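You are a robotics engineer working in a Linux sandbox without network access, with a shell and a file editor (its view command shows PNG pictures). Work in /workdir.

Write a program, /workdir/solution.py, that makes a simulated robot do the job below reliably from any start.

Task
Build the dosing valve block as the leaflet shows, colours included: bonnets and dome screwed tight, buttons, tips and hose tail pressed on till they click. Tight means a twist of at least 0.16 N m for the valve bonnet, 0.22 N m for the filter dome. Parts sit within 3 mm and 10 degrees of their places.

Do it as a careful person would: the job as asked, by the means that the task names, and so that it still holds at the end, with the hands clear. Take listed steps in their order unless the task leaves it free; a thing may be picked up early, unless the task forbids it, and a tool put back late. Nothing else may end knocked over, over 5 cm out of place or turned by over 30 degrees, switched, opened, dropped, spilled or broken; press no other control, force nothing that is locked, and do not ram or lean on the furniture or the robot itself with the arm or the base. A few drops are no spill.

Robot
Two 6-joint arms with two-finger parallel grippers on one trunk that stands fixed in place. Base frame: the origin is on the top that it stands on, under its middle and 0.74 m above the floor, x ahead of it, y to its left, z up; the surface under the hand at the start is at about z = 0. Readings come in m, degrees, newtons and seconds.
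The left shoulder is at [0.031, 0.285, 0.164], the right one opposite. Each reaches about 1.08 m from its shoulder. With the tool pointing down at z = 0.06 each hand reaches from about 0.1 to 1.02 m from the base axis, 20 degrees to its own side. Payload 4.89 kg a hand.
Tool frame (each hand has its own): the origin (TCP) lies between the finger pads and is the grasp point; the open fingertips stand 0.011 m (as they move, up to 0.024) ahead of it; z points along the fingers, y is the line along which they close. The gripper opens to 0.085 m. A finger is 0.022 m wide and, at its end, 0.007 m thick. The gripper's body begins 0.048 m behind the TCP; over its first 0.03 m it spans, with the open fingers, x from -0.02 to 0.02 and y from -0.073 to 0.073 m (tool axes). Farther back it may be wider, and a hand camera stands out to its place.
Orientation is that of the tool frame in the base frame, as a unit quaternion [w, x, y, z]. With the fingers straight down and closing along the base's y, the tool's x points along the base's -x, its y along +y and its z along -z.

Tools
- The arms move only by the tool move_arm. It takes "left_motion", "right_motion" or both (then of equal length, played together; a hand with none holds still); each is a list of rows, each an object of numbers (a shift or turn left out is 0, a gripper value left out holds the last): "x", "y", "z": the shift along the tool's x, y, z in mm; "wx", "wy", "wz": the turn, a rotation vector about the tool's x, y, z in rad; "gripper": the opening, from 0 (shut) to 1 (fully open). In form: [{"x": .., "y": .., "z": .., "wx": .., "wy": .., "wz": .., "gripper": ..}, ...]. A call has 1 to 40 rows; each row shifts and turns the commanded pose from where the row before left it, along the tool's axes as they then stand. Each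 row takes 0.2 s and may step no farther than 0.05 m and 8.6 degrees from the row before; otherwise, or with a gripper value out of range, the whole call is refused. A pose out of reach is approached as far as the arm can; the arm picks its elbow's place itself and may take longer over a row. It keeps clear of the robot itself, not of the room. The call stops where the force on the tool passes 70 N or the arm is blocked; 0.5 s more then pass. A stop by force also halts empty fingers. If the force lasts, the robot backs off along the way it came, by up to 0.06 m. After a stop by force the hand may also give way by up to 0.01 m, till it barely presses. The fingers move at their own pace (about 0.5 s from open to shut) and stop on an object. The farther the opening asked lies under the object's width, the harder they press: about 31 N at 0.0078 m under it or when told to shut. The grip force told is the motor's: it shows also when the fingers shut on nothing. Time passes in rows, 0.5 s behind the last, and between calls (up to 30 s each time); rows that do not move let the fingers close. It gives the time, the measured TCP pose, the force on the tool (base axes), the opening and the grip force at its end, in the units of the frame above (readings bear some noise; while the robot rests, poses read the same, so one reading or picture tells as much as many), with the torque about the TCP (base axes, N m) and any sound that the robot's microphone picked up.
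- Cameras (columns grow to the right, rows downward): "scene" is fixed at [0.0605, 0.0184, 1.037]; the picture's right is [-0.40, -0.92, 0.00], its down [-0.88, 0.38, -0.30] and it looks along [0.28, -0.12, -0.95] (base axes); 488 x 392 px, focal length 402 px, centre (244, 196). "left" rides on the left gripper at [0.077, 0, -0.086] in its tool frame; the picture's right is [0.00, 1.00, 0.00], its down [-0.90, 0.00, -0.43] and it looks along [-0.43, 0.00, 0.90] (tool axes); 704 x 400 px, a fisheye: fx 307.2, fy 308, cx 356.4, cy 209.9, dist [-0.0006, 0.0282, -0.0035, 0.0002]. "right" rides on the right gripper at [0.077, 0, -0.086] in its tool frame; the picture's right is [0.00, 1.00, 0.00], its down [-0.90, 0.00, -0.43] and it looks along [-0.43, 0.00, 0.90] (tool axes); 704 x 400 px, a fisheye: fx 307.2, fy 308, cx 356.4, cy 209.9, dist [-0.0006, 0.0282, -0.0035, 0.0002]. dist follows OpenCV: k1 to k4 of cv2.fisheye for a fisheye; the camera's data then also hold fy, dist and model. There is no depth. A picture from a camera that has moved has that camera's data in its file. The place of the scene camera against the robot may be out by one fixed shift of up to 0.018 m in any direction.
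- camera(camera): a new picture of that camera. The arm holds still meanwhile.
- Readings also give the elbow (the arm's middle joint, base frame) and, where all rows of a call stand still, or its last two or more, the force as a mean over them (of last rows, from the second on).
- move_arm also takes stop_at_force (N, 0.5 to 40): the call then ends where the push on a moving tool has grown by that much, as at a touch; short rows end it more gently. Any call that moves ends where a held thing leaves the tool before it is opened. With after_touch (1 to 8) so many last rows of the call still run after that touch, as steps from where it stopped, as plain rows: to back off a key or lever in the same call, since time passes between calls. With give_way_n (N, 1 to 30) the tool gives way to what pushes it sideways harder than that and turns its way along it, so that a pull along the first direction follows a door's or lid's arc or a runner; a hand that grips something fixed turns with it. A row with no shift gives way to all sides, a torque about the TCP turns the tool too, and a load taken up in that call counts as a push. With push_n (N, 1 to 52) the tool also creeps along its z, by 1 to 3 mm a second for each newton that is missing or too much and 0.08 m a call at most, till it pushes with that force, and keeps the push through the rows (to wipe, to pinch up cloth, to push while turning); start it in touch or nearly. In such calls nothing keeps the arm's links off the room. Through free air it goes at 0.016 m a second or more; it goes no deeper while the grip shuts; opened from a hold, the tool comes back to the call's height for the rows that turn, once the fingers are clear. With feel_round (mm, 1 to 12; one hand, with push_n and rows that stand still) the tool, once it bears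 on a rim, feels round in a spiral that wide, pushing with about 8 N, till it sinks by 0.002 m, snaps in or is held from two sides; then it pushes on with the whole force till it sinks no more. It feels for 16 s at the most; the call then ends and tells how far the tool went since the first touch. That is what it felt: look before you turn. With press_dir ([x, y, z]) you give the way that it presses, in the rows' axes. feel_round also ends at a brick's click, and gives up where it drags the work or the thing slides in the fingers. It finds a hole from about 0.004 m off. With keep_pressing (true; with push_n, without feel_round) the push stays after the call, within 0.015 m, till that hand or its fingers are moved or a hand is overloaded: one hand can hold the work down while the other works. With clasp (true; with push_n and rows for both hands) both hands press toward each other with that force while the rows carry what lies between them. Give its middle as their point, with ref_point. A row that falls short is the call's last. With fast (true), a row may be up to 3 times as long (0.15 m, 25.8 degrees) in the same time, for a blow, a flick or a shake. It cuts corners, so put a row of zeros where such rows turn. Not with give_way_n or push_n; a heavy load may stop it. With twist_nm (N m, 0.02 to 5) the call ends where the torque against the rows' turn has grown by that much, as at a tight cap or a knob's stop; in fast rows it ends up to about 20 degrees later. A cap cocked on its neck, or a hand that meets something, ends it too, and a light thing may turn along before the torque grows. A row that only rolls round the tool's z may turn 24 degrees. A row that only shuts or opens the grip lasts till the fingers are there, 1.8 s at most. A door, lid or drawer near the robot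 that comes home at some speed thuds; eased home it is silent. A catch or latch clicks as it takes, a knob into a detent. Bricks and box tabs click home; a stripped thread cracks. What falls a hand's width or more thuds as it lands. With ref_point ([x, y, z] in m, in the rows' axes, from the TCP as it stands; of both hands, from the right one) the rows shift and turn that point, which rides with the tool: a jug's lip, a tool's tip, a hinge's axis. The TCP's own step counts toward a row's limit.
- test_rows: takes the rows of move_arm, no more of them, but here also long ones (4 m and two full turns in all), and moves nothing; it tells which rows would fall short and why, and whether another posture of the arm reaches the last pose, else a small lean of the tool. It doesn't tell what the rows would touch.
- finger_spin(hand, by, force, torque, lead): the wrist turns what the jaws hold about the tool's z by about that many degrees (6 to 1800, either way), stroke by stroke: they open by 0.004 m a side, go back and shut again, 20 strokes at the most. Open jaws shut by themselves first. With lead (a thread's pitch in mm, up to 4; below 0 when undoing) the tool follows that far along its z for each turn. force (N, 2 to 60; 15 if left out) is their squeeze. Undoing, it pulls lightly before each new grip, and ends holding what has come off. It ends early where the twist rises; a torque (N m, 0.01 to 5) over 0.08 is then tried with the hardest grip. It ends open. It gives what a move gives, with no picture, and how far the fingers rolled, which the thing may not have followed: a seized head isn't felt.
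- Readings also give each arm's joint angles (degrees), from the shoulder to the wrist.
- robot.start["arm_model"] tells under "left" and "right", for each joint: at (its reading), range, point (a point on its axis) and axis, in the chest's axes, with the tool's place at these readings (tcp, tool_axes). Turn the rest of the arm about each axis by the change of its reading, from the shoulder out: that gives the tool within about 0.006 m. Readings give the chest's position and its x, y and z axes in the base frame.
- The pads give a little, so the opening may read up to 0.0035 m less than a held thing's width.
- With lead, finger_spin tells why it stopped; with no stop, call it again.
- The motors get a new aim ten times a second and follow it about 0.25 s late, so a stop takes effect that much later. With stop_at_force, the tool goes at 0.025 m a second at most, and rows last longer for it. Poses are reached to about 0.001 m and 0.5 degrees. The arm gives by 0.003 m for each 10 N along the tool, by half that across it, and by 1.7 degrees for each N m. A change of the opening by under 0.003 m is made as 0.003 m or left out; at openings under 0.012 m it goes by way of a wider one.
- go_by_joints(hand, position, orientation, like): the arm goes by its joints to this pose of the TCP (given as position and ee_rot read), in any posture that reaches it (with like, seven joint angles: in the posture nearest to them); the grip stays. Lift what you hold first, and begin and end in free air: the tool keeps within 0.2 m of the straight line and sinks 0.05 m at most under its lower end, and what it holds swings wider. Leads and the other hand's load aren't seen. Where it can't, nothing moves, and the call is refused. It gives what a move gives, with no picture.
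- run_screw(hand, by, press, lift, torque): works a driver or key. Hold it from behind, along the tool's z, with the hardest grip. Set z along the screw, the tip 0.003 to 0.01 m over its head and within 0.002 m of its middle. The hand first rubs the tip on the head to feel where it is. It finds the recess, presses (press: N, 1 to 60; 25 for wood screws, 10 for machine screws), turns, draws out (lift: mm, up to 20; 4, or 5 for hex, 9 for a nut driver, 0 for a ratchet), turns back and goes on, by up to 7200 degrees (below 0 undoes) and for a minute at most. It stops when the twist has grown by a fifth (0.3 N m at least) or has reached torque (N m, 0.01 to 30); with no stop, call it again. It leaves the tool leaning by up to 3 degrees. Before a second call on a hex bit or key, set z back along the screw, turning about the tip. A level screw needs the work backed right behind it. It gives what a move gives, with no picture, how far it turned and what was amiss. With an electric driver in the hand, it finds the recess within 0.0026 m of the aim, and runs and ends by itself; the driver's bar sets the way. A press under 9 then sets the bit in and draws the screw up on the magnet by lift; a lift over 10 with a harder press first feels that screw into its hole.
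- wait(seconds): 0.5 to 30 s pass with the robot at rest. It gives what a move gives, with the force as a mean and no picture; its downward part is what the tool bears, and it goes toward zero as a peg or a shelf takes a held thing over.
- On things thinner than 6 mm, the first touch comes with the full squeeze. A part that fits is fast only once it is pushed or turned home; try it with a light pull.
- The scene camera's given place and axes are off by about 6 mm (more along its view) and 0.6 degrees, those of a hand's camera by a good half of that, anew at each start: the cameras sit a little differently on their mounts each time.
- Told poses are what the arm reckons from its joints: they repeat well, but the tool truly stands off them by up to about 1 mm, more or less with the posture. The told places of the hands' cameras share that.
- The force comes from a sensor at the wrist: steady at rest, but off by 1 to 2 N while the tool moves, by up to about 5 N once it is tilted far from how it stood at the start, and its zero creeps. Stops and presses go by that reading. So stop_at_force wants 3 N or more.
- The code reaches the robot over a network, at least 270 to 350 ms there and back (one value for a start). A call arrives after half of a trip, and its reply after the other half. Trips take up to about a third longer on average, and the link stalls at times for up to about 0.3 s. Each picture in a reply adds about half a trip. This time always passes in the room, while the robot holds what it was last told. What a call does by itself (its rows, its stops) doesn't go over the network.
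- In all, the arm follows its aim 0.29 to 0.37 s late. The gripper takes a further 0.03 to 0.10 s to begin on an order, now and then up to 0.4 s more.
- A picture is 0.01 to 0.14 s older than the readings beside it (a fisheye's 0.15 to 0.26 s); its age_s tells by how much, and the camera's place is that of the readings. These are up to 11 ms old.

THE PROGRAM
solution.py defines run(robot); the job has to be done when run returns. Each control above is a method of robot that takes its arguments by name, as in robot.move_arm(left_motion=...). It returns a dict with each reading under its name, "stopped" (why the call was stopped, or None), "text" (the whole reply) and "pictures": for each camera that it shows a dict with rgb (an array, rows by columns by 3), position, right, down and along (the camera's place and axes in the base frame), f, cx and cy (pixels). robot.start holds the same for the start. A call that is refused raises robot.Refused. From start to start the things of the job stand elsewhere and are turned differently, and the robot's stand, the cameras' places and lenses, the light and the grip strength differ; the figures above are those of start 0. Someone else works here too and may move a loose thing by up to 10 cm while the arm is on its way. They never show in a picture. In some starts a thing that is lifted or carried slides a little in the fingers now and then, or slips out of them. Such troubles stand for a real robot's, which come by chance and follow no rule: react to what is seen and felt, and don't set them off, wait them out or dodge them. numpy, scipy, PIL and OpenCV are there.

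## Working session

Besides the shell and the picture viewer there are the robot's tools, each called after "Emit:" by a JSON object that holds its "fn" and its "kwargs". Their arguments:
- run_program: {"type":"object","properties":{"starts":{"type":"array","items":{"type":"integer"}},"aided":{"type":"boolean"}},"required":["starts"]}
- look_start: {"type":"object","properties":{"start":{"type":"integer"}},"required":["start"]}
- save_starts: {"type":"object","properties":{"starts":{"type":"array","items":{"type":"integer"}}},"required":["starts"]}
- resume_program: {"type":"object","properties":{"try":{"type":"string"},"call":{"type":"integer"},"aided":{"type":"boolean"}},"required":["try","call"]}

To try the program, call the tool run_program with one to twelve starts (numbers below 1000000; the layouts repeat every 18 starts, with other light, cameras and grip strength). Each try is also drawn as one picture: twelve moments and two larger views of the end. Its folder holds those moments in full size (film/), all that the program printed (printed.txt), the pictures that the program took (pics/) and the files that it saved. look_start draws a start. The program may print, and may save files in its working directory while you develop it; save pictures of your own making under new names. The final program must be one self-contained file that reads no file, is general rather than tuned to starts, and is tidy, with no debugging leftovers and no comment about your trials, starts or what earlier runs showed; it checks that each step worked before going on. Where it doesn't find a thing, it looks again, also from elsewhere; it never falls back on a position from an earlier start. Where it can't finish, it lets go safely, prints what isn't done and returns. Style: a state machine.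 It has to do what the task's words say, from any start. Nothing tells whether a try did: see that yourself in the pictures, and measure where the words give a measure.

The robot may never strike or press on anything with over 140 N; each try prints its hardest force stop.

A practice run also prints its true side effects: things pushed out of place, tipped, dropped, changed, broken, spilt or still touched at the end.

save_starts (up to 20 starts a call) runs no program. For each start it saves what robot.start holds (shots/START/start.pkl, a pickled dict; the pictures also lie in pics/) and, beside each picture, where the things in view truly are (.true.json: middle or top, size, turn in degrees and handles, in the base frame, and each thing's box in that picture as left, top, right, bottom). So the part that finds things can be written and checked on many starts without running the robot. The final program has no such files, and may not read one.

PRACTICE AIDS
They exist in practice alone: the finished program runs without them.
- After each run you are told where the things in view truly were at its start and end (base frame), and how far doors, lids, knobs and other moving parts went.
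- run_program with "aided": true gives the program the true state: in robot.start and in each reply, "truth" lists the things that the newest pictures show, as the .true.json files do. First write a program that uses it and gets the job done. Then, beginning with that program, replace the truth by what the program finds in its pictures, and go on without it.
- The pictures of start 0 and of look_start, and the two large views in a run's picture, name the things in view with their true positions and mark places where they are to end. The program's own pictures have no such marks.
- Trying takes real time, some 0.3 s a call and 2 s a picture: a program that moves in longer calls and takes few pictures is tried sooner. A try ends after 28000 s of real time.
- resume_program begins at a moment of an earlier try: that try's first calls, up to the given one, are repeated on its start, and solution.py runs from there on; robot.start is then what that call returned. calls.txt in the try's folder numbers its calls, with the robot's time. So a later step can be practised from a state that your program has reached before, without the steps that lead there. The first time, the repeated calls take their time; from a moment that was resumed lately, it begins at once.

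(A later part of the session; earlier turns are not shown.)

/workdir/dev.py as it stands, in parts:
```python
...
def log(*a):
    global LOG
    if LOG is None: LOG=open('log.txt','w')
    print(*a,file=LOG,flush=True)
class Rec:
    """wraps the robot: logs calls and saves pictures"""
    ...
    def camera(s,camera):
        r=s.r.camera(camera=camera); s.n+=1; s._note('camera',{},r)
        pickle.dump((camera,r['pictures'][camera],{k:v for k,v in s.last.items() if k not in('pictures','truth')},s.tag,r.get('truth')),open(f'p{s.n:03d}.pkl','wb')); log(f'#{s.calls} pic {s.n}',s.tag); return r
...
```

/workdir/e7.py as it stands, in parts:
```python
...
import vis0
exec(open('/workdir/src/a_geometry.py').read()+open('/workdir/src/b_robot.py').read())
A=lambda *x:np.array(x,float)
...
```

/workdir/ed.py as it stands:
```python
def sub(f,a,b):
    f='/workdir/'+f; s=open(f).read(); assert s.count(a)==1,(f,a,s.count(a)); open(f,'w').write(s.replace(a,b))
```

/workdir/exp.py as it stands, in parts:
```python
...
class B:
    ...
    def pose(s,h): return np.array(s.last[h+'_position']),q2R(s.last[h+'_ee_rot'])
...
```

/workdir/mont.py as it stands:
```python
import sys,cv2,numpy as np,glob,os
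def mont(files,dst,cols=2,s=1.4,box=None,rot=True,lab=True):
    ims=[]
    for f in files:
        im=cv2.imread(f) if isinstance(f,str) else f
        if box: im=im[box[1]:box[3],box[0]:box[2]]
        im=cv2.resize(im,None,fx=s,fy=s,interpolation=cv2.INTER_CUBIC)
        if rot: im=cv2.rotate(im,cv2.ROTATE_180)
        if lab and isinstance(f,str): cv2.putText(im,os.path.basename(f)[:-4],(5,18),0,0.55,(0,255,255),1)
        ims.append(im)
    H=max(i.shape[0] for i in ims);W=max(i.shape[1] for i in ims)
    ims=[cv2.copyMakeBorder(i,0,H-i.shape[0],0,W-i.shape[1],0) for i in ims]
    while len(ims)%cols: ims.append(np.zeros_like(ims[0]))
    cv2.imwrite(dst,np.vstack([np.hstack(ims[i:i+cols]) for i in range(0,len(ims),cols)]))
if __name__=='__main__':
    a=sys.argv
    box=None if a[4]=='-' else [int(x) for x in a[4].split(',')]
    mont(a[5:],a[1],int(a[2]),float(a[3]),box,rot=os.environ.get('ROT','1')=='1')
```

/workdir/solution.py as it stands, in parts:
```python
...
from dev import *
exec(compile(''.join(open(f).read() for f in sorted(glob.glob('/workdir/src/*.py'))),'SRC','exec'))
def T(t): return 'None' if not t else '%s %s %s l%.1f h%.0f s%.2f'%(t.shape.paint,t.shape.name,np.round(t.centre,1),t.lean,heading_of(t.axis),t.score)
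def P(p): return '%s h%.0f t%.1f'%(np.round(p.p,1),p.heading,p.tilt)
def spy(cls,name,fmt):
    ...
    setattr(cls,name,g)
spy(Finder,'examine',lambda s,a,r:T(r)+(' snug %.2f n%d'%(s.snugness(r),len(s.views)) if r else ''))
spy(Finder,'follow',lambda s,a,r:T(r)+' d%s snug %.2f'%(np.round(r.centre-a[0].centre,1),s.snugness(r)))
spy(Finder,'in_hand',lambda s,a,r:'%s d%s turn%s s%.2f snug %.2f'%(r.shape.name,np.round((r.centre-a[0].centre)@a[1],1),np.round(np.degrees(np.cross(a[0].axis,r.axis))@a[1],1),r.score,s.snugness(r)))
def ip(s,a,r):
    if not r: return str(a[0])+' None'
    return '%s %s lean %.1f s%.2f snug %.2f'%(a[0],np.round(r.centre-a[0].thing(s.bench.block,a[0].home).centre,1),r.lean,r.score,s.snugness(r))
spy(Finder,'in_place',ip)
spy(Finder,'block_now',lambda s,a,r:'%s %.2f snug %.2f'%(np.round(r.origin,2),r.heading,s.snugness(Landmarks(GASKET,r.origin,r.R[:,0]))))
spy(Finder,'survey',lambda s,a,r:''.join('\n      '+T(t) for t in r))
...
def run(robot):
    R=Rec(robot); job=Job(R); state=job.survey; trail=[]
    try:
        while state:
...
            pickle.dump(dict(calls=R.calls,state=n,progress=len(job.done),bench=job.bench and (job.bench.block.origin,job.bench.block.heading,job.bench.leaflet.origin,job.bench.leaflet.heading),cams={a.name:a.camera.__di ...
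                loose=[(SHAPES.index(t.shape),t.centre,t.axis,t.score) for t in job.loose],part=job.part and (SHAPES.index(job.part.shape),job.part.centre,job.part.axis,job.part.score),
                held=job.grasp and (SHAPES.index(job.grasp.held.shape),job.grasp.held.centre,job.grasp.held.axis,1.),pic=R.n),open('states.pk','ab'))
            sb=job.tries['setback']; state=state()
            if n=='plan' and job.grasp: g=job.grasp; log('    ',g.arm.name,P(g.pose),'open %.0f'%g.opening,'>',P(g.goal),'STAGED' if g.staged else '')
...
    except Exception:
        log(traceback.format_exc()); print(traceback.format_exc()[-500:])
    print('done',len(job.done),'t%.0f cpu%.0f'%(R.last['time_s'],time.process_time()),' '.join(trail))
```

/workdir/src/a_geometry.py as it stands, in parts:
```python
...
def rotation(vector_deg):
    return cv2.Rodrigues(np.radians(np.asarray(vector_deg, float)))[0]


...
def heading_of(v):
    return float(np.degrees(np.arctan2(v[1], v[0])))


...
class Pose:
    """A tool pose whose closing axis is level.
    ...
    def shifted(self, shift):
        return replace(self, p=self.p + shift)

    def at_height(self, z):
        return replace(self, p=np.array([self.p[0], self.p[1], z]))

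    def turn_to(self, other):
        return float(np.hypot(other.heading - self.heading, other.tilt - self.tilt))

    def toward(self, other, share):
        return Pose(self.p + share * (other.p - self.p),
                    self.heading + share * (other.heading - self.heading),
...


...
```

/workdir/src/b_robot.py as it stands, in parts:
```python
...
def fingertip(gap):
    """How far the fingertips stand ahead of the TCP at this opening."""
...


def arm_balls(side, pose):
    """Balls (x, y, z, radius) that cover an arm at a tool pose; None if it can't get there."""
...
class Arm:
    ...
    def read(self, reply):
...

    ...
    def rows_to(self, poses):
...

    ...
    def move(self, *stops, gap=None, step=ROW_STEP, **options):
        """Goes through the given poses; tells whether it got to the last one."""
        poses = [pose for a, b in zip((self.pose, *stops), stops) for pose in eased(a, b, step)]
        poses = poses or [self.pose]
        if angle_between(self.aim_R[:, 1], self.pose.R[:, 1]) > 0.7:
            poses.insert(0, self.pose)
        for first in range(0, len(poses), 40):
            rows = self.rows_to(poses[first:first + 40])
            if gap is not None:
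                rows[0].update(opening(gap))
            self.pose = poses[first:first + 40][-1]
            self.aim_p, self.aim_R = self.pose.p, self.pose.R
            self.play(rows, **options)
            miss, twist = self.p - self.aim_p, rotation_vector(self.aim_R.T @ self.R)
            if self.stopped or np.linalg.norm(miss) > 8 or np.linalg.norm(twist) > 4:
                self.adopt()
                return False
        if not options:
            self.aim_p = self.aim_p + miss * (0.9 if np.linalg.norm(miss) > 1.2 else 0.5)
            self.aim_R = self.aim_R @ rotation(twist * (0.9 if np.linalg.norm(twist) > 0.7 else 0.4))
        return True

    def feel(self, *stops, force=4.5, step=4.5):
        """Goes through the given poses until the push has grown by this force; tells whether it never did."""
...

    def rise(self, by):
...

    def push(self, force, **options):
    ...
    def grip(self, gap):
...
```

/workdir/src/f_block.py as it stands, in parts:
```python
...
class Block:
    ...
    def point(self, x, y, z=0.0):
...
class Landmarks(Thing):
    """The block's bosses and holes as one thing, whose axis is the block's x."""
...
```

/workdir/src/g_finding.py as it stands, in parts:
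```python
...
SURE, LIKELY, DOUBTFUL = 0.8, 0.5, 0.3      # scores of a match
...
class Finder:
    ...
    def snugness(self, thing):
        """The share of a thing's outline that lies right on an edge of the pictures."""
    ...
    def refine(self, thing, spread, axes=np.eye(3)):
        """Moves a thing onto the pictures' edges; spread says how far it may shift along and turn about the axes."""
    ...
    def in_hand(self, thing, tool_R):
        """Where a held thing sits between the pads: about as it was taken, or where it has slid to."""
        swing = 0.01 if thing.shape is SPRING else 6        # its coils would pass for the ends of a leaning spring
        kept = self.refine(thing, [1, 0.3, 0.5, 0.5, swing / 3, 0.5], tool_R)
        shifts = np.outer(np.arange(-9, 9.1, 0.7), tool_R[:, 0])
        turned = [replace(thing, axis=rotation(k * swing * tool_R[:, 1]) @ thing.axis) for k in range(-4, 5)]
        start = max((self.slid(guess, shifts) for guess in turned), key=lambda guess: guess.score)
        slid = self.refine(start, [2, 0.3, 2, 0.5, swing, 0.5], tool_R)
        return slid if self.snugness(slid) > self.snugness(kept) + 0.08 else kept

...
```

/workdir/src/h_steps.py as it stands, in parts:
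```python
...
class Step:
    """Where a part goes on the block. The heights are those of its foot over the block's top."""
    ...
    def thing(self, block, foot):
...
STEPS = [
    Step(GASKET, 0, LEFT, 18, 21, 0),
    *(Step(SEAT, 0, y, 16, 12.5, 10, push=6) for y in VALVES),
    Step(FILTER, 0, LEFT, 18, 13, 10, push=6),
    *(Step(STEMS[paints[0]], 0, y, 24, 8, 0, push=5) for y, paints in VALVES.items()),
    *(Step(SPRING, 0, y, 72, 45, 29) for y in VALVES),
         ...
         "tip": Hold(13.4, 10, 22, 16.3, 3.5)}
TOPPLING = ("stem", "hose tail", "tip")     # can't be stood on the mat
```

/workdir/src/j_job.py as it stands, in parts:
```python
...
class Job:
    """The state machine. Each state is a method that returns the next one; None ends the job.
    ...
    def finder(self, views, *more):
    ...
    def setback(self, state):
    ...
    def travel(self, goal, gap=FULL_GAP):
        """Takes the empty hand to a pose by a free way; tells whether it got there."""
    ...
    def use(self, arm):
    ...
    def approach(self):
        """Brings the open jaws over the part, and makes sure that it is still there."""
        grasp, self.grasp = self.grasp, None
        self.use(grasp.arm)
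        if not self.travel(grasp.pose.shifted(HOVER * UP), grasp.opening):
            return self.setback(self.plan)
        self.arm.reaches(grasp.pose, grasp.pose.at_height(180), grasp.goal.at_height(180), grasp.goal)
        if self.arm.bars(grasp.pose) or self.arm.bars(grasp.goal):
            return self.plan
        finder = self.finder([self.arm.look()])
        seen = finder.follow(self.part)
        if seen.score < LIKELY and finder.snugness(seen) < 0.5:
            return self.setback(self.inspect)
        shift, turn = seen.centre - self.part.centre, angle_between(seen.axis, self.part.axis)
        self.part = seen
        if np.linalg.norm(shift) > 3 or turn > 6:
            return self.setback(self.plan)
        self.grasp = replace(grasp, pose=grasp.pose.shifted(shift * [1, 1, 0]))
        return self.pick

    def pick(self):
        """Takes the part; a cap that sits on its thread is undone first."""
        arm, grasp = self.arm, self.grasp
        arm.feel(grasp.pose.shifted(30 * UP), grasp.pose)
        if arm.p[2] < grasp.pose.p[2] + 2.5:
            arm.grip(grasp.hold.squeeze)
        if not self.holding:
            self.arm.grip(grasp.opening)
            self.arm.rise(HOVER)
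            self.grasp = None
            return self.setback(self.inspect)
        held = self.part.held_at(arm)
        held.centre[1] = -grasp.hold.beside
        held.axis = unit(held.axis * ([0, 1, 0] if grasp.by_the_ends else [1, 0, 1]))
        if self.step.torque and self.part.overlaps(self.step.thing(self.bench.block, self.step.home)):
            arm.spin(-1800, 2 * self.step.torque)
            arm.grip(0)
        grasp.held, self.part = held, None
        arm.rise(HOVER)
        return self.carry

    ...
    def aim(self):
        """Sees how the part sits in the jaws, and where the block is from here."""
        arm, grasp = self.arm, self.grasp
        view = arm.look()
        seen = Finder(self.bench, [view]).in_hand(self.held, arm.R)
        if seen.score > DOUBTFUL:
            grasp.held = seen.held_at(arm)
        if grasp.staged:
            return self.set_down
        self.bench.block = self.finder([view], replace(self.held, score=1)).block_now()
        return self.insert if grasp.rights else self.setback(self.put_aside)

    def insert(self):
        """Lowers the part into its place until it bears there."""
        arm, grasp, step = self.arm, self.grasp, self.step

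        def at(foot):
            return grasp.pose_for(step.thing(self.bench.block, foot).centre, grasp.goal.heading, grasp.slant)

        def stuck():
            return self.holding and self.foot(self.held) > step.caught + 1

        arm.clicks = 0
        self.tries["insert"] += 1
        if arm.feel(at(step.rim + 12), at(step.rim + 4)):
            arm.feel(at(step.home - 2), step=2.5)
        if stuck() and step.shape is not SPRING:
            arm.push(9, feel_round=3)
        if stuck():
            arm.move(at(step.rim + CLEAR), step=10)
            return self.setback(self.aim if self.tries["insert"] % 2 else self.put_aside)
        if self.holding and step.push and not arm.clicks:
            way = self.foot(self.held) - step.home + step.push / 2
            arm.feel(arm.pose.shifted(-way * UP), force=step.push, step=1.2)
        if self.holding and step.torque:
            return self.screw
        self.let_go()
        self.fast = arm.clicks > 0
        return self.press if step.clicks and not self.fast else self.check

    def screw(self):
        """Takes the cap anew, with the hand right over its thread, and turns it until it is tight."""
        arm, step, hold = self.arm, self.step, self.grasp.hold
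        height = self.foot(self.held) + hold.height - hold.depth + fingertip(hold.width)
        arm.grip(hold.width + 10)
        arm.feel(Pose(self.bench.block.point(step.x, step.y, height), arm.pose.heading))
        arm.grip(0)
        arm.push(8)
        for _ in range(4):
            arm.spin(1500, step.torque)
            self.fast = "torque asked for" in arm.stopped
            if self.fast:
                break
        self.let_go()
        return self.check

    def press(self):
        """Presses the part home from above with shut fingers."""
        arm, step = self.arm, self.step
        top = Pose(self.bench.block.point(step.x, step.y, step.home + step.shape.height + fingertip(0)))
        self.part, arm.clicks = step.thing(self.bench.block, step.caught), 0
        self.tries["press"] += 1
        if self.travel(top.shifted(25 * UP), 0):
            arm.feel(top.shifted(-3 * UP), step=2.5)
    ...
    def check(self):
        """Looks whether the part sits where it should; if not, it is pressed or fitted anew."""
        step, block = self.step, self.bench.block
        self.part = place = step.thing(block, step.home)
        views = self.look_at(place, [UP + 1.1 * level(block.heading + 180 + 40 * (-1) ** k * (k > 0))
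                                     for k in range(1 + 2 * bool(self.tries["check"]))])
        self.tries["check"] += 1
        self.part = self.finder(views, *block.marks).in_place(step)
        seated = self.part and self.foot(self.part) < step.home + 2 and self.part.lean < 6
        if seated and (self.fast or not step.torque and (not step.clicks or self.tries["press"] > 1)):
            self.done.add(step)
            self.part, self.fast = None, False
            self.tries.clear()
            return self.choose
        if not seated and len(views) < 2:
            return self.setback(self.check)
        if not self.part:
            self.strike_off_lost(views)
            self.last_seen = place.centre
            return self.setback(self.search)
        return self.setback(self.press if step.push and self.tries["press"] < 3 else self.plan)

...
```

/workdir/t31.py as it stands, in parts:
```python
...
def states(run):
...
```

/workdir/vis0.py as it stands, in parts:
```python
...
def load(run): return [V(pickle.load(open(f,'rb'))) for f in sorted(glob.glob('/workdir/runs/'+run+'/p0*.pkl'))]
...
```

```bash
cd /workdir && python - <<'E'
from ed import sub
f='src/j_job.py'
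sub(f,'''        if stuck() and step.shape is not SPRING:
            arm.push(9, feel_round=3)
''','''        if stuck():
            arm.feel(at(step.home - 2), force=8, step=1.5)
        if stuck() and step.shape.name not in YIELDING:
            arm.push(9, feel_round=3)
''')
sub(f,'''        self.fast = arm.clicks > 0
        return self.press if step.clicks and not self.fast else self.check
''','''        self.fast = arm.clicks > 0
        if step.shape is GASKET:
            return self.tamp
        return self.press if step.clicks and not self.fast else self.check

    def tamp(self):
        """Pushes the gasket down round its boss with both fingertips; one that hung is centred first."""
        arm, step, block = self.arm, self.step, self.bench.block

        def at(height, gap):
            return Pose(block.point(step.x, step.y, height + fingertip(gap)), heading)

        self.part, wide, narrow = step.thing(block, step.rim), 2 * GASKET.radius + 20, 36
        for heading in (0, -90)[:1 + self.tries["press"]]:
            if self.tries["press"] and self.travel(at(45, wide), wide):
                arm.feel(at(11, wide))
                arm.grip(2 * GASKET.radius + 1)
                arm.grip(wide)
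                arm.rise(35)
            if self.travel(at(45, narrow), narrow):
                if arm.feel(at(27, narrow)):
                    arm.feel(at(GASKET.height - 3, narrow), force=12, step=2.5)
                arm.rise(40)
        self.tries["press"] += 1
        return self.check
''')
sub(f,'''        if not seated and len(views) < 2:
            return self.setback(self.check)
''','''        if not seated and len(views) < 2:
            return self.setback(self.check)
        if step.shape is GASKET and self.tries["press"] < 3:
            return self.setback(self.tamp)
''')
sub(f,'''        arm.feel(grasp.pose.shifted(30 * UP), grasp.pose)
        if arm.p[2] < grasp.pose.p[2] + 2.5:
''','''        arm.feel(grasp.pose.shifted(30 * UP), grasp.pose)
        if np.linalg.norm(arm.p - grasp.pose.p) > 1.2:
            arm.feel(grasp.pose, step=1.5)
        if arm.p[2] < grasp.pose.p[2] + 2.5:
''')
sub('src/b_robot.py','''        if not options:
            self.aim_p = self.aim_p + miss * (0.9 if np.linalg.norm(miss) > 1.2 else 0.5)
            self.aim_R = self.aim_R @ rotation(twist * (0.9 if np.linalg.norm(twist) > 0.7 else 0.4))
''','''        self.aim_p = self.aim_p + miss * (0.9 if np.linalg.norm(miss) > 1.2 else 0.5)
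        self.aim_R = self.aim_R @ rotation(twist * (0.9 if np.linalg.norm(twist) > 0.7 else 0.4))
''')
sub('src/h_steps.py',"Step(GASKET, 0, LEFT, 18, 21, 0)","Step(GASKET, 0, LEFT, 18, 21.5, 0)")
sub('src/h_steps.py','''TOPPLING = ''','''YIELDING = ("spring", "gasket")     # can't be rubbed round a rim
TOPPLING = ''')
sub('src/g_finding.py','''        swing = 0.01 if thing.shape is SPRING else 6        # its coils would pass for the ends of a leaning spring
        kept = self.refine(thing, [1, 0.3, 0.5, 0.5, swing / 3, 0.5], tool_R)
''','''        swing = 0.01 if thing.shape is SPRING else 6        # its coils would pass for the ends of a leaning spring
        kept = self.refine(thing, [1, 0.3, 0.5, 0.5, swing / 6, 0.5], tool_R)
''')
sub('src/g_finding.py',"self.snugness(kept) + 0.08","self.snugness(kept) + 0.15")
sub('src/j_job.py',"if seen.score < LIKELY and finder.snugness(seen) < 0.5:","if seen.score + finder.snugness(seen) < 0.55:")
E
cat > devsol.py <<'E'
import sys,glob,traceback,io; sys.path.insert(0,'/workdir')
from dev import *
exec(compile(''.join(open(f).read() for f in sorted(glob.glob('/workdir/src/*.py'))),'SRC','exec'))
STOP=99; RESUME=None; AFTER=None; BEFORE=None
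exec(open('/workdir/cfg.py').read())
exec(open('/workdir/snap.py').read())
def T(t): return 'None' if not t else '%s %s %s l%.1f h%.0f s%.2f'%(t.shape.paint,t.shape.name,np.round(t.centre,1),t.lean,heading_of(t.axis),t.score)
def P(p): return '%s h%.0f t%.1f'%(np.round(p.p,1),p.heading,p.tilt)
def spy(cls,name,fmt):
    f=getattr(cls,name)
    def g(s,*a,**k):
        t0=time.process_time(); r=f(s,*a,**k); log('   ',name,fmt(s,a,r),'cpu%.1f'%(time.process_time()-t0)); return r
    setattr(cls,name,g)
spy(Finder,'examine',lambda s,a,r:T(r)+(' snug %.2f n%d'%(s.snugness(r),len(s.views)) if r else ''))
spy(Finder,'follow',lambda s,a,r:T(r)+' d%s snug %.2f'%(np.round(r.centre-a[0].centre,1),s.snugness(r)))
spy(Finder,'in_hand',lambda s,a,r:'%s d%s turn%s s%.2f snug %.2f'%(r.shape.name,np.round((r.centre-a[0].centre)@a[1],1),np.round(np.degrees(np.cross(a[0].axis,r.axis))@a[1],1),r.score,s.snugness(r)))
def ip(s,a,r):
    if not r: return str(a[0])+' None'
    return '%s %s lean %.1f s%.2f snug %.2f'%(a[0],np.round(r.centre-a[0].thing(s.bench.block,a[0].home).centre,1),r.lean,r.score,s.snugness(r))
spy(Finder,'in_place',ip)
spy(Finder,'block_now',lambda s,a,r:'%s %.2f snug %.2f'%(np.round(r.origin,2),r.heading,s.snugness(Landmarks(GASKET,r.origin,r.R[:,0]))))
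spy(Finder,'survey',lambda s,a,r:''.join('\n      '+T(t) for t in r))
def run(robot):
    R=Rec(robot); trail=[]
    if RESUME:
        job,n,calls=restore(*RESUME,R); state=getattr(job,n); R.calls=calls; log('resumed',RESUME,n)
    else: job=Job(R); state=job.survey
    try:
        if BEFORE: state=BEFORE(job,R) or state
        while state and len(job.done)<STOP:
            n=state.__name__; st=str(job.step) if job.to_do else 'end'; R.tag=f'{len(job.done)} {n}'; log('==',n,st,dict(job.tries) or '')
            pickle.dump(dict(calls=R.calls,state=n,progress=len(job.done),bench=job.bench and (job.bench.block.origin,job.bench.block.heading,job.bench.leaflet.origin,job.bench.leaflet.heading),cams={a.name:a.camera.__dict__ for a in job.arms},
                loose=[(SHAPES.index(t.shape),t.centre,t.axis,t.score) for t in job.loose],part=job.part and (SHAPES.index(job.part.shape),job.part.centre,job.part.axis,job.part.score),
                held=job.grasp and (SHAPES.index(job.grasp.held.shape),job.grasp.held.centre,job.grasp.held.axis,1.),pic=R.n,job=freeze(job)),open('states.pk','ab'))
            sb=job.tries['setback']; t0=time.process_time(); state=state()
            if n=='plan': g=job.grasp; log('    ',*((g.arm.name,P(g.pose),'open %.0f'%g.opening,'>',P(g.goal),'STAGED' if g.staged else '') if g else ('NO PLAN',)),'cpu%.1f'%(time.process_time()-t0))
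            if job.tries['setback']>sb or n in('search','shove'): trail.append(f'{len(job.done)}:{n}')
        if AFTER: AFTER(job,R)
    except Exception:
        log(traceback.format_exc()); print(traceback.format_exc()[-500:])
    print('done',len(job.done),'t%.0f cpu%.0f'%(R.last['time_s'],time.process_time()),' '.join(trail[:14]))
E
cat > snap.py <<'E'
import io,pickle,os
_ALL=SHAPES+[AREA]; _G=globals(); _seen={}
def freeze(job):
    class Pk(pickle.Pickler):
        def persistent_id(s,o):
            if isinstance(o,Shape): return ('shape',_ALL.index(o))
            if isinstance(o,Step): return ('step',STEPS.index(o))
            if isinstance(o,type) and _G.get(o.__name__) is o and o.__name__!='Counter': return ('cls',o.__name__)
            if type(o).__name__=='Rec': return ('robot',)
            if isinstance(o,np.ndarray) and o.size>20000:
                if id(o) not in _seen: _seen[id(o)]=(os.path.abspath(f'big{len(_seen)}.npy'),o); np.save(_seen[id(o)][0],o)
                return ('big',_seen[id(o)][0])
    b=io.BytesIO(); Pk(b).dump(job); return b.getvalue()
def thaw(data,robot=None):
    class Un(pickle.Unpickler):
        def persistent_load(s,p):
            return _ALL[p[1]] if p[0]=='shape' else STEPS[p[1]] if p[0]=='step' else _G[p[1]] if p[0]=='cls' else robot if p[0]=='robot' else np.load(p[1])
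    return Un(io.BytesIO(data)).load()
def restore(run,calls,robot=None,which=0):
    f=open(f'/workdir/runs/{run}/states.pk','rb'); S=[]
    while True:
        try: s=pickle.load(f)
        except EOFError: break
        if s['calls']==calls: S.append(s)
    s=S[which]; return thaw(s['job'],robot),s['state'],s['calls']
E
cat > cfg.py <<'E'
STOP=2
def AFTER(job,R):
    if not os.getcwd().endswith('start5'): return
    job.use(job.arms[0]); arm=job.arm; job.travel(Pose(np.array([380.,-250,330])),40); rng=np.random.default_rng(0); out=[]
    while len(out)<900:
        p=Pose(np.array([rng.uniform(90,400),rng.uniform(-520,0),30.]),rng.choice(np.arange(-180,181,15.)),rng.choice([0,0,0,12,-12,25,-25,40,-40,55,-55]))
        top=p.at_height(330.)
        if arm_balls(-1,top) is None and arm_balls(-1,p) is None: continue
        n=1+int(arm.pose.turn_to(top)/45); poses=[arm.pose.toward(Pose(arm.pose.p,p.heading,p.tilt),(k+1)/n) for k in range(n)]+[top,p]
        out.append((p.p,p.heading,p.tilt,len(poses),R.r.test_rows(right_motion=arm.rows_to(poses))['text']))
    pickle.dump(out,open('reach.pk','wb'))
E
cp devsol.py solution.py
```

```text
(no output)
```

Emit:
{"fn": "run_program", "kwargs": {"starts": [5,6,8,10,14], "aided": true}}

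```text
start 5: the program ran to its end; ended at 494 s after 993 calls; force stops 0; side effects: none; picture: runs/010_start5/film.png
truly, at the start (base frame, m): valve seat middle [0.305, 0.115, 0.016], turned -90.0 degrees; blue valve stem middle [0.491, -0.075, 0.045], turned 40.0 degrees; valve spring middle [0.497, 0.083, 0.019], turned -153.0 degrees; white nozzle middle [0.419, 0.206, 0.027], turned 165.0 degrees; valve seat middle [0.196, -0.22, 0.016], turned 63.0 degrees; red valve stem middle [0.465, -0.305, 0.045], turned -90.0 degrees; valve spring middle [0.465, -0.375, 0.019], turned -90.0 degrees; black nozzle middle [0.385, -0.305, 0.027], turned -90.0 degrees; inlet filter middle [0.321, -0.235, 0.03], turned -167.0 degrees; bowl gasket middle [0.255, -0.165, 0.019], turned -90.0 degrees; valve bonnet middle [0.553, 0.174, 0.02], turned -123.0 degrees; blue valve button middle [0.275, 0.205, 0.017], turned -90.0 degrees; yellow metering tip middle [0.255, 0.045, 0.026], turned -90.0 degrees; valve bonnet middle [0.365, -0.395, 0.035], turned -90.0 degrees; red valve button middle [0.275, -0.395, 0.017], turned -90.0 degrees; purple metering tip middle [0.179, -0.138, 0.007], turned 138.0 degrees
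truly, at the end (base frame, m): valve seat middle [0.305, 0.115, 0.016], turned -90.0 degrees; blue valve stem middle [0.491, -0.075, 0.045], turned 40.0 degrees; valve spring middle [0.497, 0.083, 0.019], turned -153.0 degrees; white nozzle middle [0.419, 0.206, 0.027], turned 165.0 degrees; valve seat middle [0.426, -0.095, 0.06], turned 63.0 degrees; red valve stem middle [0.465, -0.305, 0.045], turned -90.0 degrees; valve spring middle [0.465, -0.375, 0.019], turned -90.0 degrees; black nozzle middle [0.385, -0.305, 0.027], turned -90.0 degrees; inlet filter middle [0.321, -0.235, 0.03], turned -167.0 degrees; bowl gasket middle [0.426, -0.005, 0.046], turned -22.0 degrees; valve bonnet middle [0.553, 0.174, 0.02], turned -123.0 degrees; blue valve button middle [0.275, 0.205, 0.017], turned -90.0 degrees; yellow metering tip middle [0.255, 0.045, 0.026], turned -90.0 degrees; valve bonnet middle [0.365, -0.395, 0.035], turned -90.0 degrees; red valve button middle [0.275, -0.395, 0.017], turned -90.0 degrees; purple metering tip middle [0.179, -0.138, 0.007], turned 138.0 degrees
done 2 t198 cpu33

start 6: the program ran to its end; ended at 442 s after 224 calls; force stops 0; side effects: none; picture: runs/010_start6/film.png
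truly, at the start (base frame, m): valve seat middle [0.305, 0.115, 0.016], turned -90.0 degrees; blue valve stem middle [0.425, 0.205, 0.045], turned -175.0 degrees; valve spring middle [0.355, 0.148, 0.019], turned 92.0 degrees; white nozzle middle [0.487, 0.145, 0.027], turned -90.0 degrees; valve seat middle [0.188, -0.317, 0.012], turned -170.0 degrees; red valve stem middle [0.465, -0.305, 0.045], turned -90.0 degrees; valve spring middle [0.465, -0.375, 0.019], turned -90.0 degrees; black nozzle middle [0.385, -0.305, 0.027], turned -90.0 degrees; inlet filter middle [0.319, -0.264, 0.03], turned -73.0 degrees; bowl gasket middle [0.255, -0.165, 0.019], turned -90.0 degrees; valve bonnet middle [0.442, 0.097, 0.029], turned -51.0 degrees; blue valve button middle [0.275, 0.205, 0.017], turned -90.0 degrees; yellow metering tip middle [0.255, 0.045, 0.026], turned -90.0 degrees; valve bonnet middle [0.365, -0.395, 0.035], turned -90.0 degrees; red valve button middle [0.275, -0.395, 0.017], turned -90.0 degrees; purple metering tip middle [0.169, -0.264, 0.007], turned 21.0 degrees
truly, at the end (base frame, m): valve seat middle [0.426, -0.095, 0.06], turned -90.0 degrees; blue valve stem middle [0.425, 0.205, 0.045], turned -175.0 degrees; valve spring middle [0.355, 0.148, 0.019], turned 92.0 degrees; white nozzle middle [0.487, 0.145, 0.027], turned -90.0 degrees; valve seat middle [0.188, -0.317, 0.012], turned -170.0 degrees; red valve stem middle [0.465, -0.305, 0.045], turned -90.0 degrees; valve spring middle [0.465, -0.375, 0.019], turned -90.0 degrees; black nozzle middle [0.385, -0.305, 0.027], turned -90.0 degrees; inlet filter middle [0.319, -0.264, 0.03], turned -73.0 degrees; bowl gasket middle [0.424, -0.005, 0.046], turned 72.0 degrees; valve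 bonnet middle [0.422, 0.084, 0.029], turned -149.0 degrees; blue valve button middle [0.275, 0.205, 0.017], turned -90.0 degrees; yellow metering tip middle [0.255, 0.045, 0.026], turned -90.0 degrees; valve bonnet middle [0.365, -0.395, 0.035], turned -90.0 degrees; red valve button middle [0.275, -0.395, 0.017], turned -90.0 degrees; purple metering tip middle [0.169, -0.264, 0.007], turned 21.0 degrees
done 2 t441 cpu32 0:check 0:check 0:check 0:check 0:search

start 8: the program ran to its end; ended at 722 s after 224 calls; force stops 0; side effects: none; picture: runs/010_start8/film.png
truly, at the start (base frame, m): valve seat middle [0.255, 0.215, 0.016], turned -90.0 degrees; blue valve stem middle [0.361, 0.198, 0.045], turned 32.0 degrees; valve spring middle [0.316, 0.262, 0.019], turned -109.0 degrees; white nozzle middle [0.32, 0.188, 0.027], turned -16.0 degrees; valve seat middle [0.266, 0.009, 0.016], turned -17.0 degrees; red valve stem middle [0.415, -0.205, 0.045], turned -90.0 degrees; valve spring middle [0.415, -0.275, 0.019], turned -90.0 degrees; black nozzle middle [0.335, -0.205, 0.027], turned -90.0 degrees; inlet filter middle [0.266, -0.09, 0.03], turned 26.0 degrees; bowl gasket middle [0.205, -0.065, 0.019], turned -90.0 degrees; valve bonnet middle [0.456, 0.244, 0.028], turned -63.0 degrees; blue valve button middle [0.225, 0.305, 0.017], turned -90.0 degrees; yellow metering tip middle [0.205, 0.145, 0.026], turned -90.0 degrees; valve bonnet middle [0.315, -0.295, 0.035], turned -90.0 degrees; red valve button middle [0.225, -0.295, 0.017], turned -90.0 degrees; purple metering tip middle [0.128, -0.037, 0.007], turned -13.0 degrees
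truly, at the end (base frame, m): valve seat middle [0.255, 0.215, 0.016], turned -90.0 degrees; blue valve stem middle [0.361, 0.198, 0.045], turned 32.0 degrees; valve spring middle [0.316, 0.262, 0.019], turned -109.0 degrees; white nozzle middle [0.32, 0.188, 0.027], turned -16.0 degrees; valve seat middle [0.266, 0.009, 0.016], turned -16.0 degrees; red valve stem middle [0.415, -0.205, 0.045], turned -90.0 degrees; valve spring middle [0.415, -0.275, 0.019], turned -90.0 degrees; black nozzle middle [0.335, -0.205, 0.027], turned -90.0 degrees; inlet filter middle [0.266, -0.09, 0.03], turned 26.0 degrees; bowl gasket middle [0.373, 0.096, 0.058], turned -15.0 degrees; valve bonnet middle [0.456, 0.244, 0.028], turned -63.0 degrees; blue valve button middle [0.225, 0.305, 0.017], turned -90.0 degrees; valve bonnet middle [0.315, -0.295, 0.035], turned -90.0 degrees; red valve button middle [0.225, -0.295, 0.017], turned -90.0 degrees; purple metering tip middle [0.128, -0.037, 0.007], turned -13.0 degrees; filter dome middle [0.385, 0.355, 0.037], turned -90.0 degrees
Not done: gasket (left), seat (middle), seat (right), filter (left), blue stem (middle), red stem (right), spring (middle), spring (right), dome (left), bonnet (middle), bonnet (right), blue button (middle), red button (right), white nozzle (middle), black nozzle (right), hose tail (left), yellow tip (middle), purple tip (right)
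done 0 t721 cpu550 0:check 0:check 0:check 0:check 0:plan 0:shove 0:plan 0:shove 0:plan 0:shove 0:plan 0:shove 0:plan 0:shove

start 10: the program ran to its end; ended at 200 s after 94 calls; force stops 0; side effects: none; picture: runs/010_start10/film.png
truly, at the start (base frame, m): valve seat middle [0.305, 0.215, 0.016], turned -90.0 degrees; blue valve stem middle [0.492, 0.086, 0.045], turned -128.0 degrees; valve spring middle [0.372, 0.196, 0.019], turned -159.0 degrees; white nozzle middle [0.555, 0.3, 0.018], turned 137.0 degrees; valve seat middle [0.124, -0.217, 0.007], turned -159.0 degrees; red valve stem middle [0.465, -0.205, 0.045], turned -90.0 degrees; valve spring middle [0.465, -0.275, 0.019], turned -90.0 degrees; black nozzle middle [0.385, -0.205, 0.027], turned -90.0 degrees; inlet filter middle [0.245, -0.239, 0.03], turned 87.0 degrees; bowl gasket middle [0.255, -0.065, 0.019], turned -90.0 degrees; valve bonnet middle [0.402, 0.276, 0.029], turned -124.0 degrees; blue valve button middle [0.275, 0.305, 0.017], turned -90.0 degrees; yellow metering tip middle [0.255, 0.145, 0.026], turned -90.0 degrees; valve bonnet middle [0.365, -0.295, 0.035], turned -90.0 degrees; red valve button middle [0.275, -0.295, 0.017], turned -90.0 degrees; purple metering tip middle [0.232, -0.172, 0.016], turned 110.0 degrees
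truly, at the end (base frame, m): valve seat middle [0.305, 0.215, 0.016], turned -90.0 degrees; blue valve stem middle [0.492, 0.086, 0.045], turned -128.0 degrees; valve spring middle [0.372, 0.196, 0.019], turned -159.0 degrees; white nozzle middle [0.555, 0.3, 0.018], turned 137.0 degrees; valve seat middle [0.426, 0.005, 0.06], turned 170.0 degrees; red valve stem middle [0.465, -0.205, 0.045], turned -90.0 degrees; valve spring middle [0.465, -0.275, 0.019], turned -90.0 degrees; black nozzle middle [0.385, -0.205, 0.027], turned -90.0 degrees; inlet filter middle [0.245, -0.239, 0.03], turned 87.0 degrees; bowl gasket middle [0.425, 0.095, 0.046], turned -12.0 degrees; valve bonnet middle [0.42, 0.261, 0.029], turned -39.0 degrees; blue valve button middle [0.275, 0.305, 0.017], turned -90.0 degrees; valve bonnet middle [0.365, -0.295, 0.035], turned -90.0 degrees; red valve button middle [0.275, -0.295, 0.017], turned -90.0 degrees; purple metering tip middle [0.228, -0.174, 0.016], turned -161.0 degrees; filter dome middle [0.435, 0.355, 0.037], turned -90.0 degrees
done 2 t200 cpu24

start 14: the program ran to its end; ended at 261 s after 133 calls; force stops 0; side effects: none; picture: runs/010_start14/film.png
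truly, at the start (base frame, m): valve seat middle [0.305, 0.115, 0.016], turned -90.0 degrees; blue valve stem middle [0.529, 0.151, 0.036], turned 79.0 degrees; valve spring middle [0.368, 0.126, 0.019], turned -114.0 degrees; white nozzle middle [0.537, 0.193, 0.018], turned -99.0 degrees; valve seat middle [0.25, -0.103, 0.016], turned 55.0 degrees; red valve stem middle [0.465, -0.305, 0.045], turned -90.0 degrees; valve spring middle [0.465, -0.375, 0.019], turned -90.0 degrees; black nozzle middle [0.385, -0.305, 0.027], turned -90.0 degrees; inlet filter middle [0.152, -0.201, 0.021], turned 78.0 degrees; bowl gasket middle [0.255, -0.165, 0.019], turned -90.0 degrees; valve bonnet middle [0.428, 0.106, 0.028], turned -37.0 degrees; blue valve button middle [0.275, 0.205, 0.017], turned -90.0 degrees; yellow metering tip middle [0.255, 0.045, 0.026], turned -90.0 degrees; valve bonnet middle [0.365, -0.395, 0.035], turned -90.0 degrees; red valve button middle [0.275, -0.395, 0.017], turned -90.0 degrees; purple metering tip middle [0.183, -0.267, 0.007], turned -65.0 degrees
truly, at the end (base frame, m): valve seat middle [0.425, -0.095, 0.06], turned -90.0 degrees; blue valve stem middle [0.529, 0.151, 0.036], turned 79.0 degrees; valve spring middle [0.368, 0.126, 0.019], turned -114.0 degrees; white nozzle middle [0.537, 0.193, 0.018], turned -99.0 degrees; valve seat middle [0.25, -0.103, 0.016], turned 55.0 degrees; red valve stem middle [0.465, -0.305, 0.045], turned -90.0 degrees; valve spring middle [0.465, -0.375, 0.019], turned -90.0 degrees; black nozzle middle [0.385, -0.305, 0.027], turned -90.0 degrees; inlet filter middle [0.152, -0.201, 0.021], turned 78.0 degrees; bowl gasket middle [0.425, -0.005, 0.046], turned -11.0 degrees; valve bonnet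 middle [0.428, 0.105, 0.028], turned -37.0 degrees; blue valve button middle [0.275, 0.205, 0.017], turned -90.0 degrees; yellow metering tip middle [0.255, 0.045, 0.026], turned -90.0 degrees; valve bonnet middle [0.365, -0.395, 0.035], turned -90.0 degrees; red valve button middle [0.275, -0.395, 0.017], turned -90.0 degrees; purple metering tip middle [0.183, -0.267, 0.007], turned -65.0 degrees
done 2 t261 cpu23 0:check 0:check
```

```bash
cd /workdir; for k in 5 6 8 10 14; do echo "-- $k"; awk '/== tamp/{on=1} /== choose seat|== plan gasket .*setback/{on=0} on{print}' runs/010_start$k/log.txt | grep "TOUCH\|in_place\|== tamp" | cut -c1-150 | sed "s/{'stop_at_force': \([0-9.]*\)}/f\1/; s/move_a r//; s/stopped in//; s/(right hand)//; s/Tz.*g / g /" | head -24; done; python - <<'E'
import sys; sys.path.insert(0,'/workdir')
import pickle,cv2,glob
from mont import mont
ims=[]
for k,ids in ((6,(0,1,4,7,10)),(8,(0,1,4,7,10)),(14,(0,1,2,3,4))):
  P=[]
  for f in sorted(glob.glob(f'/workdir/runs/010_start{k}/p0[234]*.pkl')):
    rec=pickle.load(open(f,'rb'))
    if rec[3] in('0 check',): P.append(rec)
  for i in ids:
    im=P[min(i,len(P)-1)][1]['rgb'][130:270,286:426,::-1]; ims.append(cv2.rotate(cv2.resize(im,None,fx=1.8,fy=1.8,interpolation=cv2.INTER_CUBIC),cv2.ROTATE_180))
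mont(ims,'/workdir/v/a.png',5,1,rot=False)
E
```

```text
-- 5
== tamp gasket (left) {'insert': 1}
    in_place gasket (left) [0.  0.  0.3] lean 2.3 s1.26 snug 0.60 cpu0.1
-- 6
== tamp gasket (left) {'insert': 1}
    in_place gasket (left) None cpu0.1
    in_place gasket (left) None cpu0.1
== tamp gasket (left) {'insert': 1, 'press': 1, 'check': 2, 'setback': 2}
    in_place gasket (left) None cpu0.1
== tamp gasket (left) {'insert': 1, 'press': 2, 'check': 3, 'setback': 3}
    in_place gasket (left) None cpu0.1
== tamp gasket (left) {'insert': 2, 'press': 3, 'check': 4, 'setback': 4, 'search': 1}
    in_place gasket (left) [-0.2  0.  -0.3] lean 1.5 s1.16 snug 0.55 cpu0.1
-- 8
== tamp gasket (left) {'insert': 1}
#69 302/158s  [375.1  94.2  84.6] F [0.8 0.2 1.2]  g 38.1/7 f12  row 7 : TOUCH 
    in_place gasket (left) [0.  0.2 6.9] lean 0.8 s0.75 snug 0.28 cpu0.1
    in_place gasket (left) [-0.   0.2  6.6] lean 0.9 s0.63 snug 0.28 cpu0.1
== tamp gasket (left) {'insert': 1, 'press': 1, 'check': 2, 'setback': 2}
#92 357/193s  [375.2  94.1  84.7] F [1.  0.5 0.6]  g 37.6/5 f12  row 7 : TOUCH 
#103 391/216s  [374.9  94.7  74.9] F [0.4 0.6 2.4]  g 36.0/0 f12  row 12 : TOUCH 
    in_place gasket (left) [-0.   0.   5.8] lean 0.5 s0.64 snug 0.27 cpu0.1
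== tamp gasket (left) {'insert': 1, 'press': 2, 'check': 3, 'setback': 3}
#123 437/250s  [376.   94.2  84.7] F [ 1.9 -1.6  0.7]  g 38.1/5 f12  row 7 : TOUCH 
#134 462/274s  [374.8  94.8  75.2] F [-0.5  0.4  2.2]  g 36.0/0 f12  row 12 : TOUCH 
    in_place gasket (left) [-0.   0.4  4.4] lean 2.2 s0.66 snug 0.22 cpu0.1
-- 10
== tamp gasket (left) {'insert': 1}
    in_place gasket (left) [0. 0. 0.] lean 1.6 s1.18 snug 0.59 cpu0.0
-- 14
== tamp gasket (left) {'insert': 1}
#69 302/150s  [425.5  -2.7  77.4] F [ 2.2  5.1 -2.4]  g 36.8/2 f12  row 10 : TOUCH 
    in_place gasket (left) [ 0.  -0.3 10.6] lean 0.9 s0.44 snug 0.24 cpu0.0
    in_place gasket (left) [-0.  -0.4 11. ] lean 1.2 s0.56 snug 0.26 cpu0.1
== tamp gasket (left) {'insert': 1, 'press': 1, 'check': 2, 'setback': 2}
#103 388/207s  [425.1  -4.8  70.9] F [ 0.2 -0.3  1.1]  g 36.0/0 f12  row 12 : TOUCH 
    in_place gasket (left) [-0.1 -0.3 -0.5] lean 1.5 s1.23 snug 0.53 cpu0.1
```

View /workdir/v/a.png

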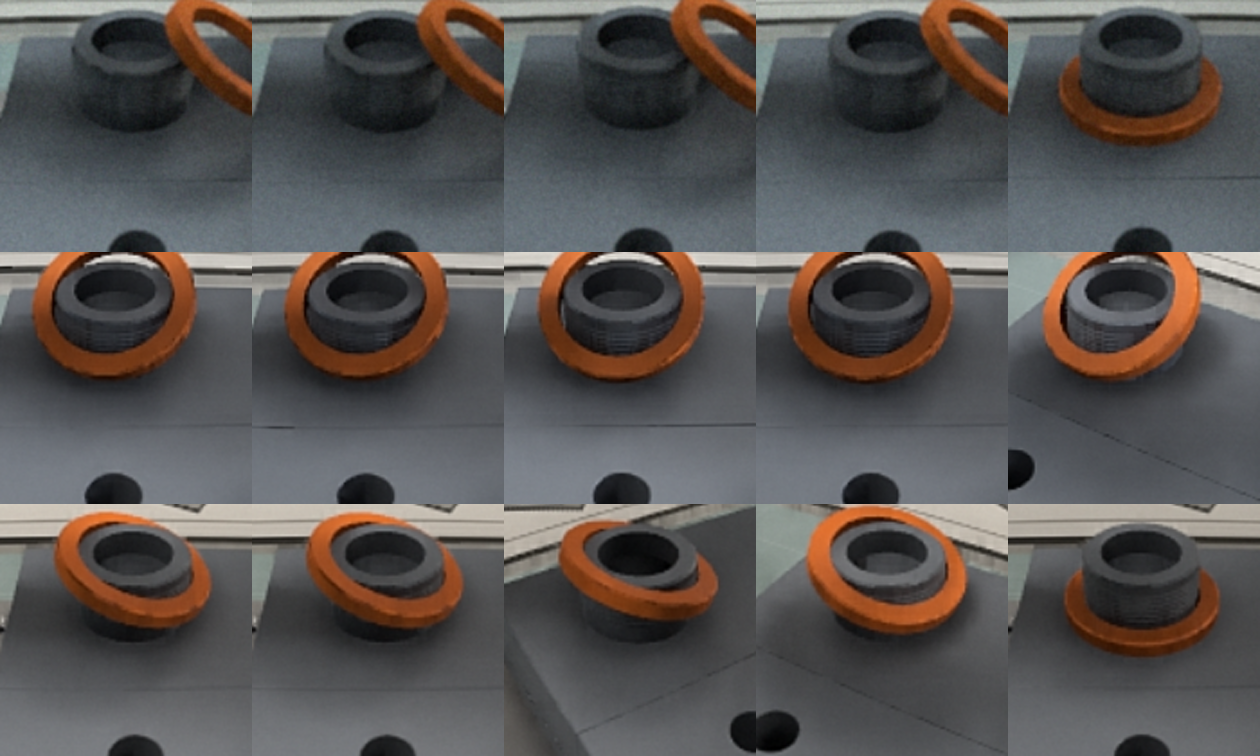

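```bash
cd /workdir && grep -n -i "gasket" e5.py e6.py e7.py exp.py runs/003_*/solution.py | cut -c1-220 | head -30; grep -n -i -A12 "gasket" runs/005*/log.txt | cut -c1-170 | head -60
```

```text
e5.py:36:    simple('gasket',(255,-115),16,16,43,(0,90),61,43,gap=41)
e6.py:9:    B=A(*TR['bowl gasket'][0]['centre'])*1000+[170,70,0]; B=np.round(B/5)*5; B[2]=43
e6.py:59:        use('right'); simple('gasket',(255,-165),16,15,43,(0,90),61,43,gap=38)
e6.py:72:        for g in(43,40,37,34,31,28,55): a.grip(g); pic(a,'gasket %d'%g)
e7.py:9:    B=A(*TR['bowl gasket'][0]['centre'])*1000+[170,70,0]; B=np.round(B/5)*5; B[2]=43
e7.py:37:    def gasket(h,ztip,gap,dy=0,w=43):
e7.py:41:    if k==0: gasket(0,11.5,41)
e7.py:42:    if k==1: gasket(90,11,41)
e7.py:43:    if k==4: gasket(90,11,36)
e7.py:44:    if k==5: gasket(90,14,6,dy=16.7,w=6)
16:#15 pic 7 gasket hover
17-#16 37s move_a r [ 254.9 -115.5   37.5] F [ 0.7 -0.1  0. ] Tz 0.01 g 59.2/0   
18:#17 pic 8 gasket down
19-#18 39s move_a r [ 254.8 -115.6   37.5] F [0.7 0.4 0.4] Tz 0.03 g 41.6/1   
20:#19 pic 9 gasket gripped
21-#20 42s move_a r [ 254.9 -115.    87.8] F [ 0.   0.3 -0.5] Tz -0.01 g 41.3/0   
22:#21 pic 10 gasket lifted
23-#22 47s move_a r [425.1  44.9  94.8] F [ 0.3  0.2 -0.2] Tz 0.00 g 41.3/0   
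24:#23 pic 11 gasket over
25-#24 49s move_a r [425.   44.8  86. ] F [0.5 0.5 0.1] Tz 0.02 g 41.3/0   
26:#25 pic 12 gasket near
27-#26 52s move_a r [425.2  45.1  64.9] F [0.9 0.2 0.9] Tz 0.00 g 41.3/0 {'stop_at_force': 5} TOUCH  | TOUCH
28:== gasket bottom at 43.0 expected 43
29:#27 pic 13 gasket in
30-#28 54s move_a r [425.2  45.1  64.9] F [0.6 0.4 0.1] Tz 0.00 g 57.3/0   
31-#29 56s move_a r [425.8  45.4 114.6] F [ 0.2  0.4 -0.1] Tz -0.01 g 57.3/0   
32:#30 pic 14 gasket done
33-#31 59s move_a r [365.9 104.1 170. ] F [ 0.   0.1 -0.5] Tz 0.02 g 38.1/0   right hand out of reach, approached as far as the arm can: row 7 (row 7: the arm would meet 
34-#32 pic 15 seat hover
35-#33 61s move_a r [365.8 104.1 169.9] F [ 0.   0.2 -0.6] Tz 0.01 g 38.1/0   right hand out of reach, approached as far as the arm can: row 1 (row 1: the arm would meet 
36-#34 pic 16 seat down
37-#35 63s move_a r [365.8 104.1 169.8] F [ 0.   0.3 -0.5] Tz 0.02 g 0.0/26   
38-#36 pic 17 seat gripped
39-#37 65s move_a r [365.8 104.1 169.8] F [ 0.   0.2 -0.7] Tz 0.02 g 0.0/27   right hand out of reach, approached as far as the arm can: row 1 (row 1: the arm would meet 
40-#38 pic 18 seat lifted
41-#39 70s move_a r [425.6 -45.1 102.1] F [0.6 0.  0. ] Tz 0.01 g 0.0/26   
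42-#40 pic 19 seat over
43-#41 72s move_a r [425.5 -45.   93.5] F [ 0.8  0.4 -0.2] Tz 0.01 g 0.0/26   
44-#42 pic 20 seat near
```

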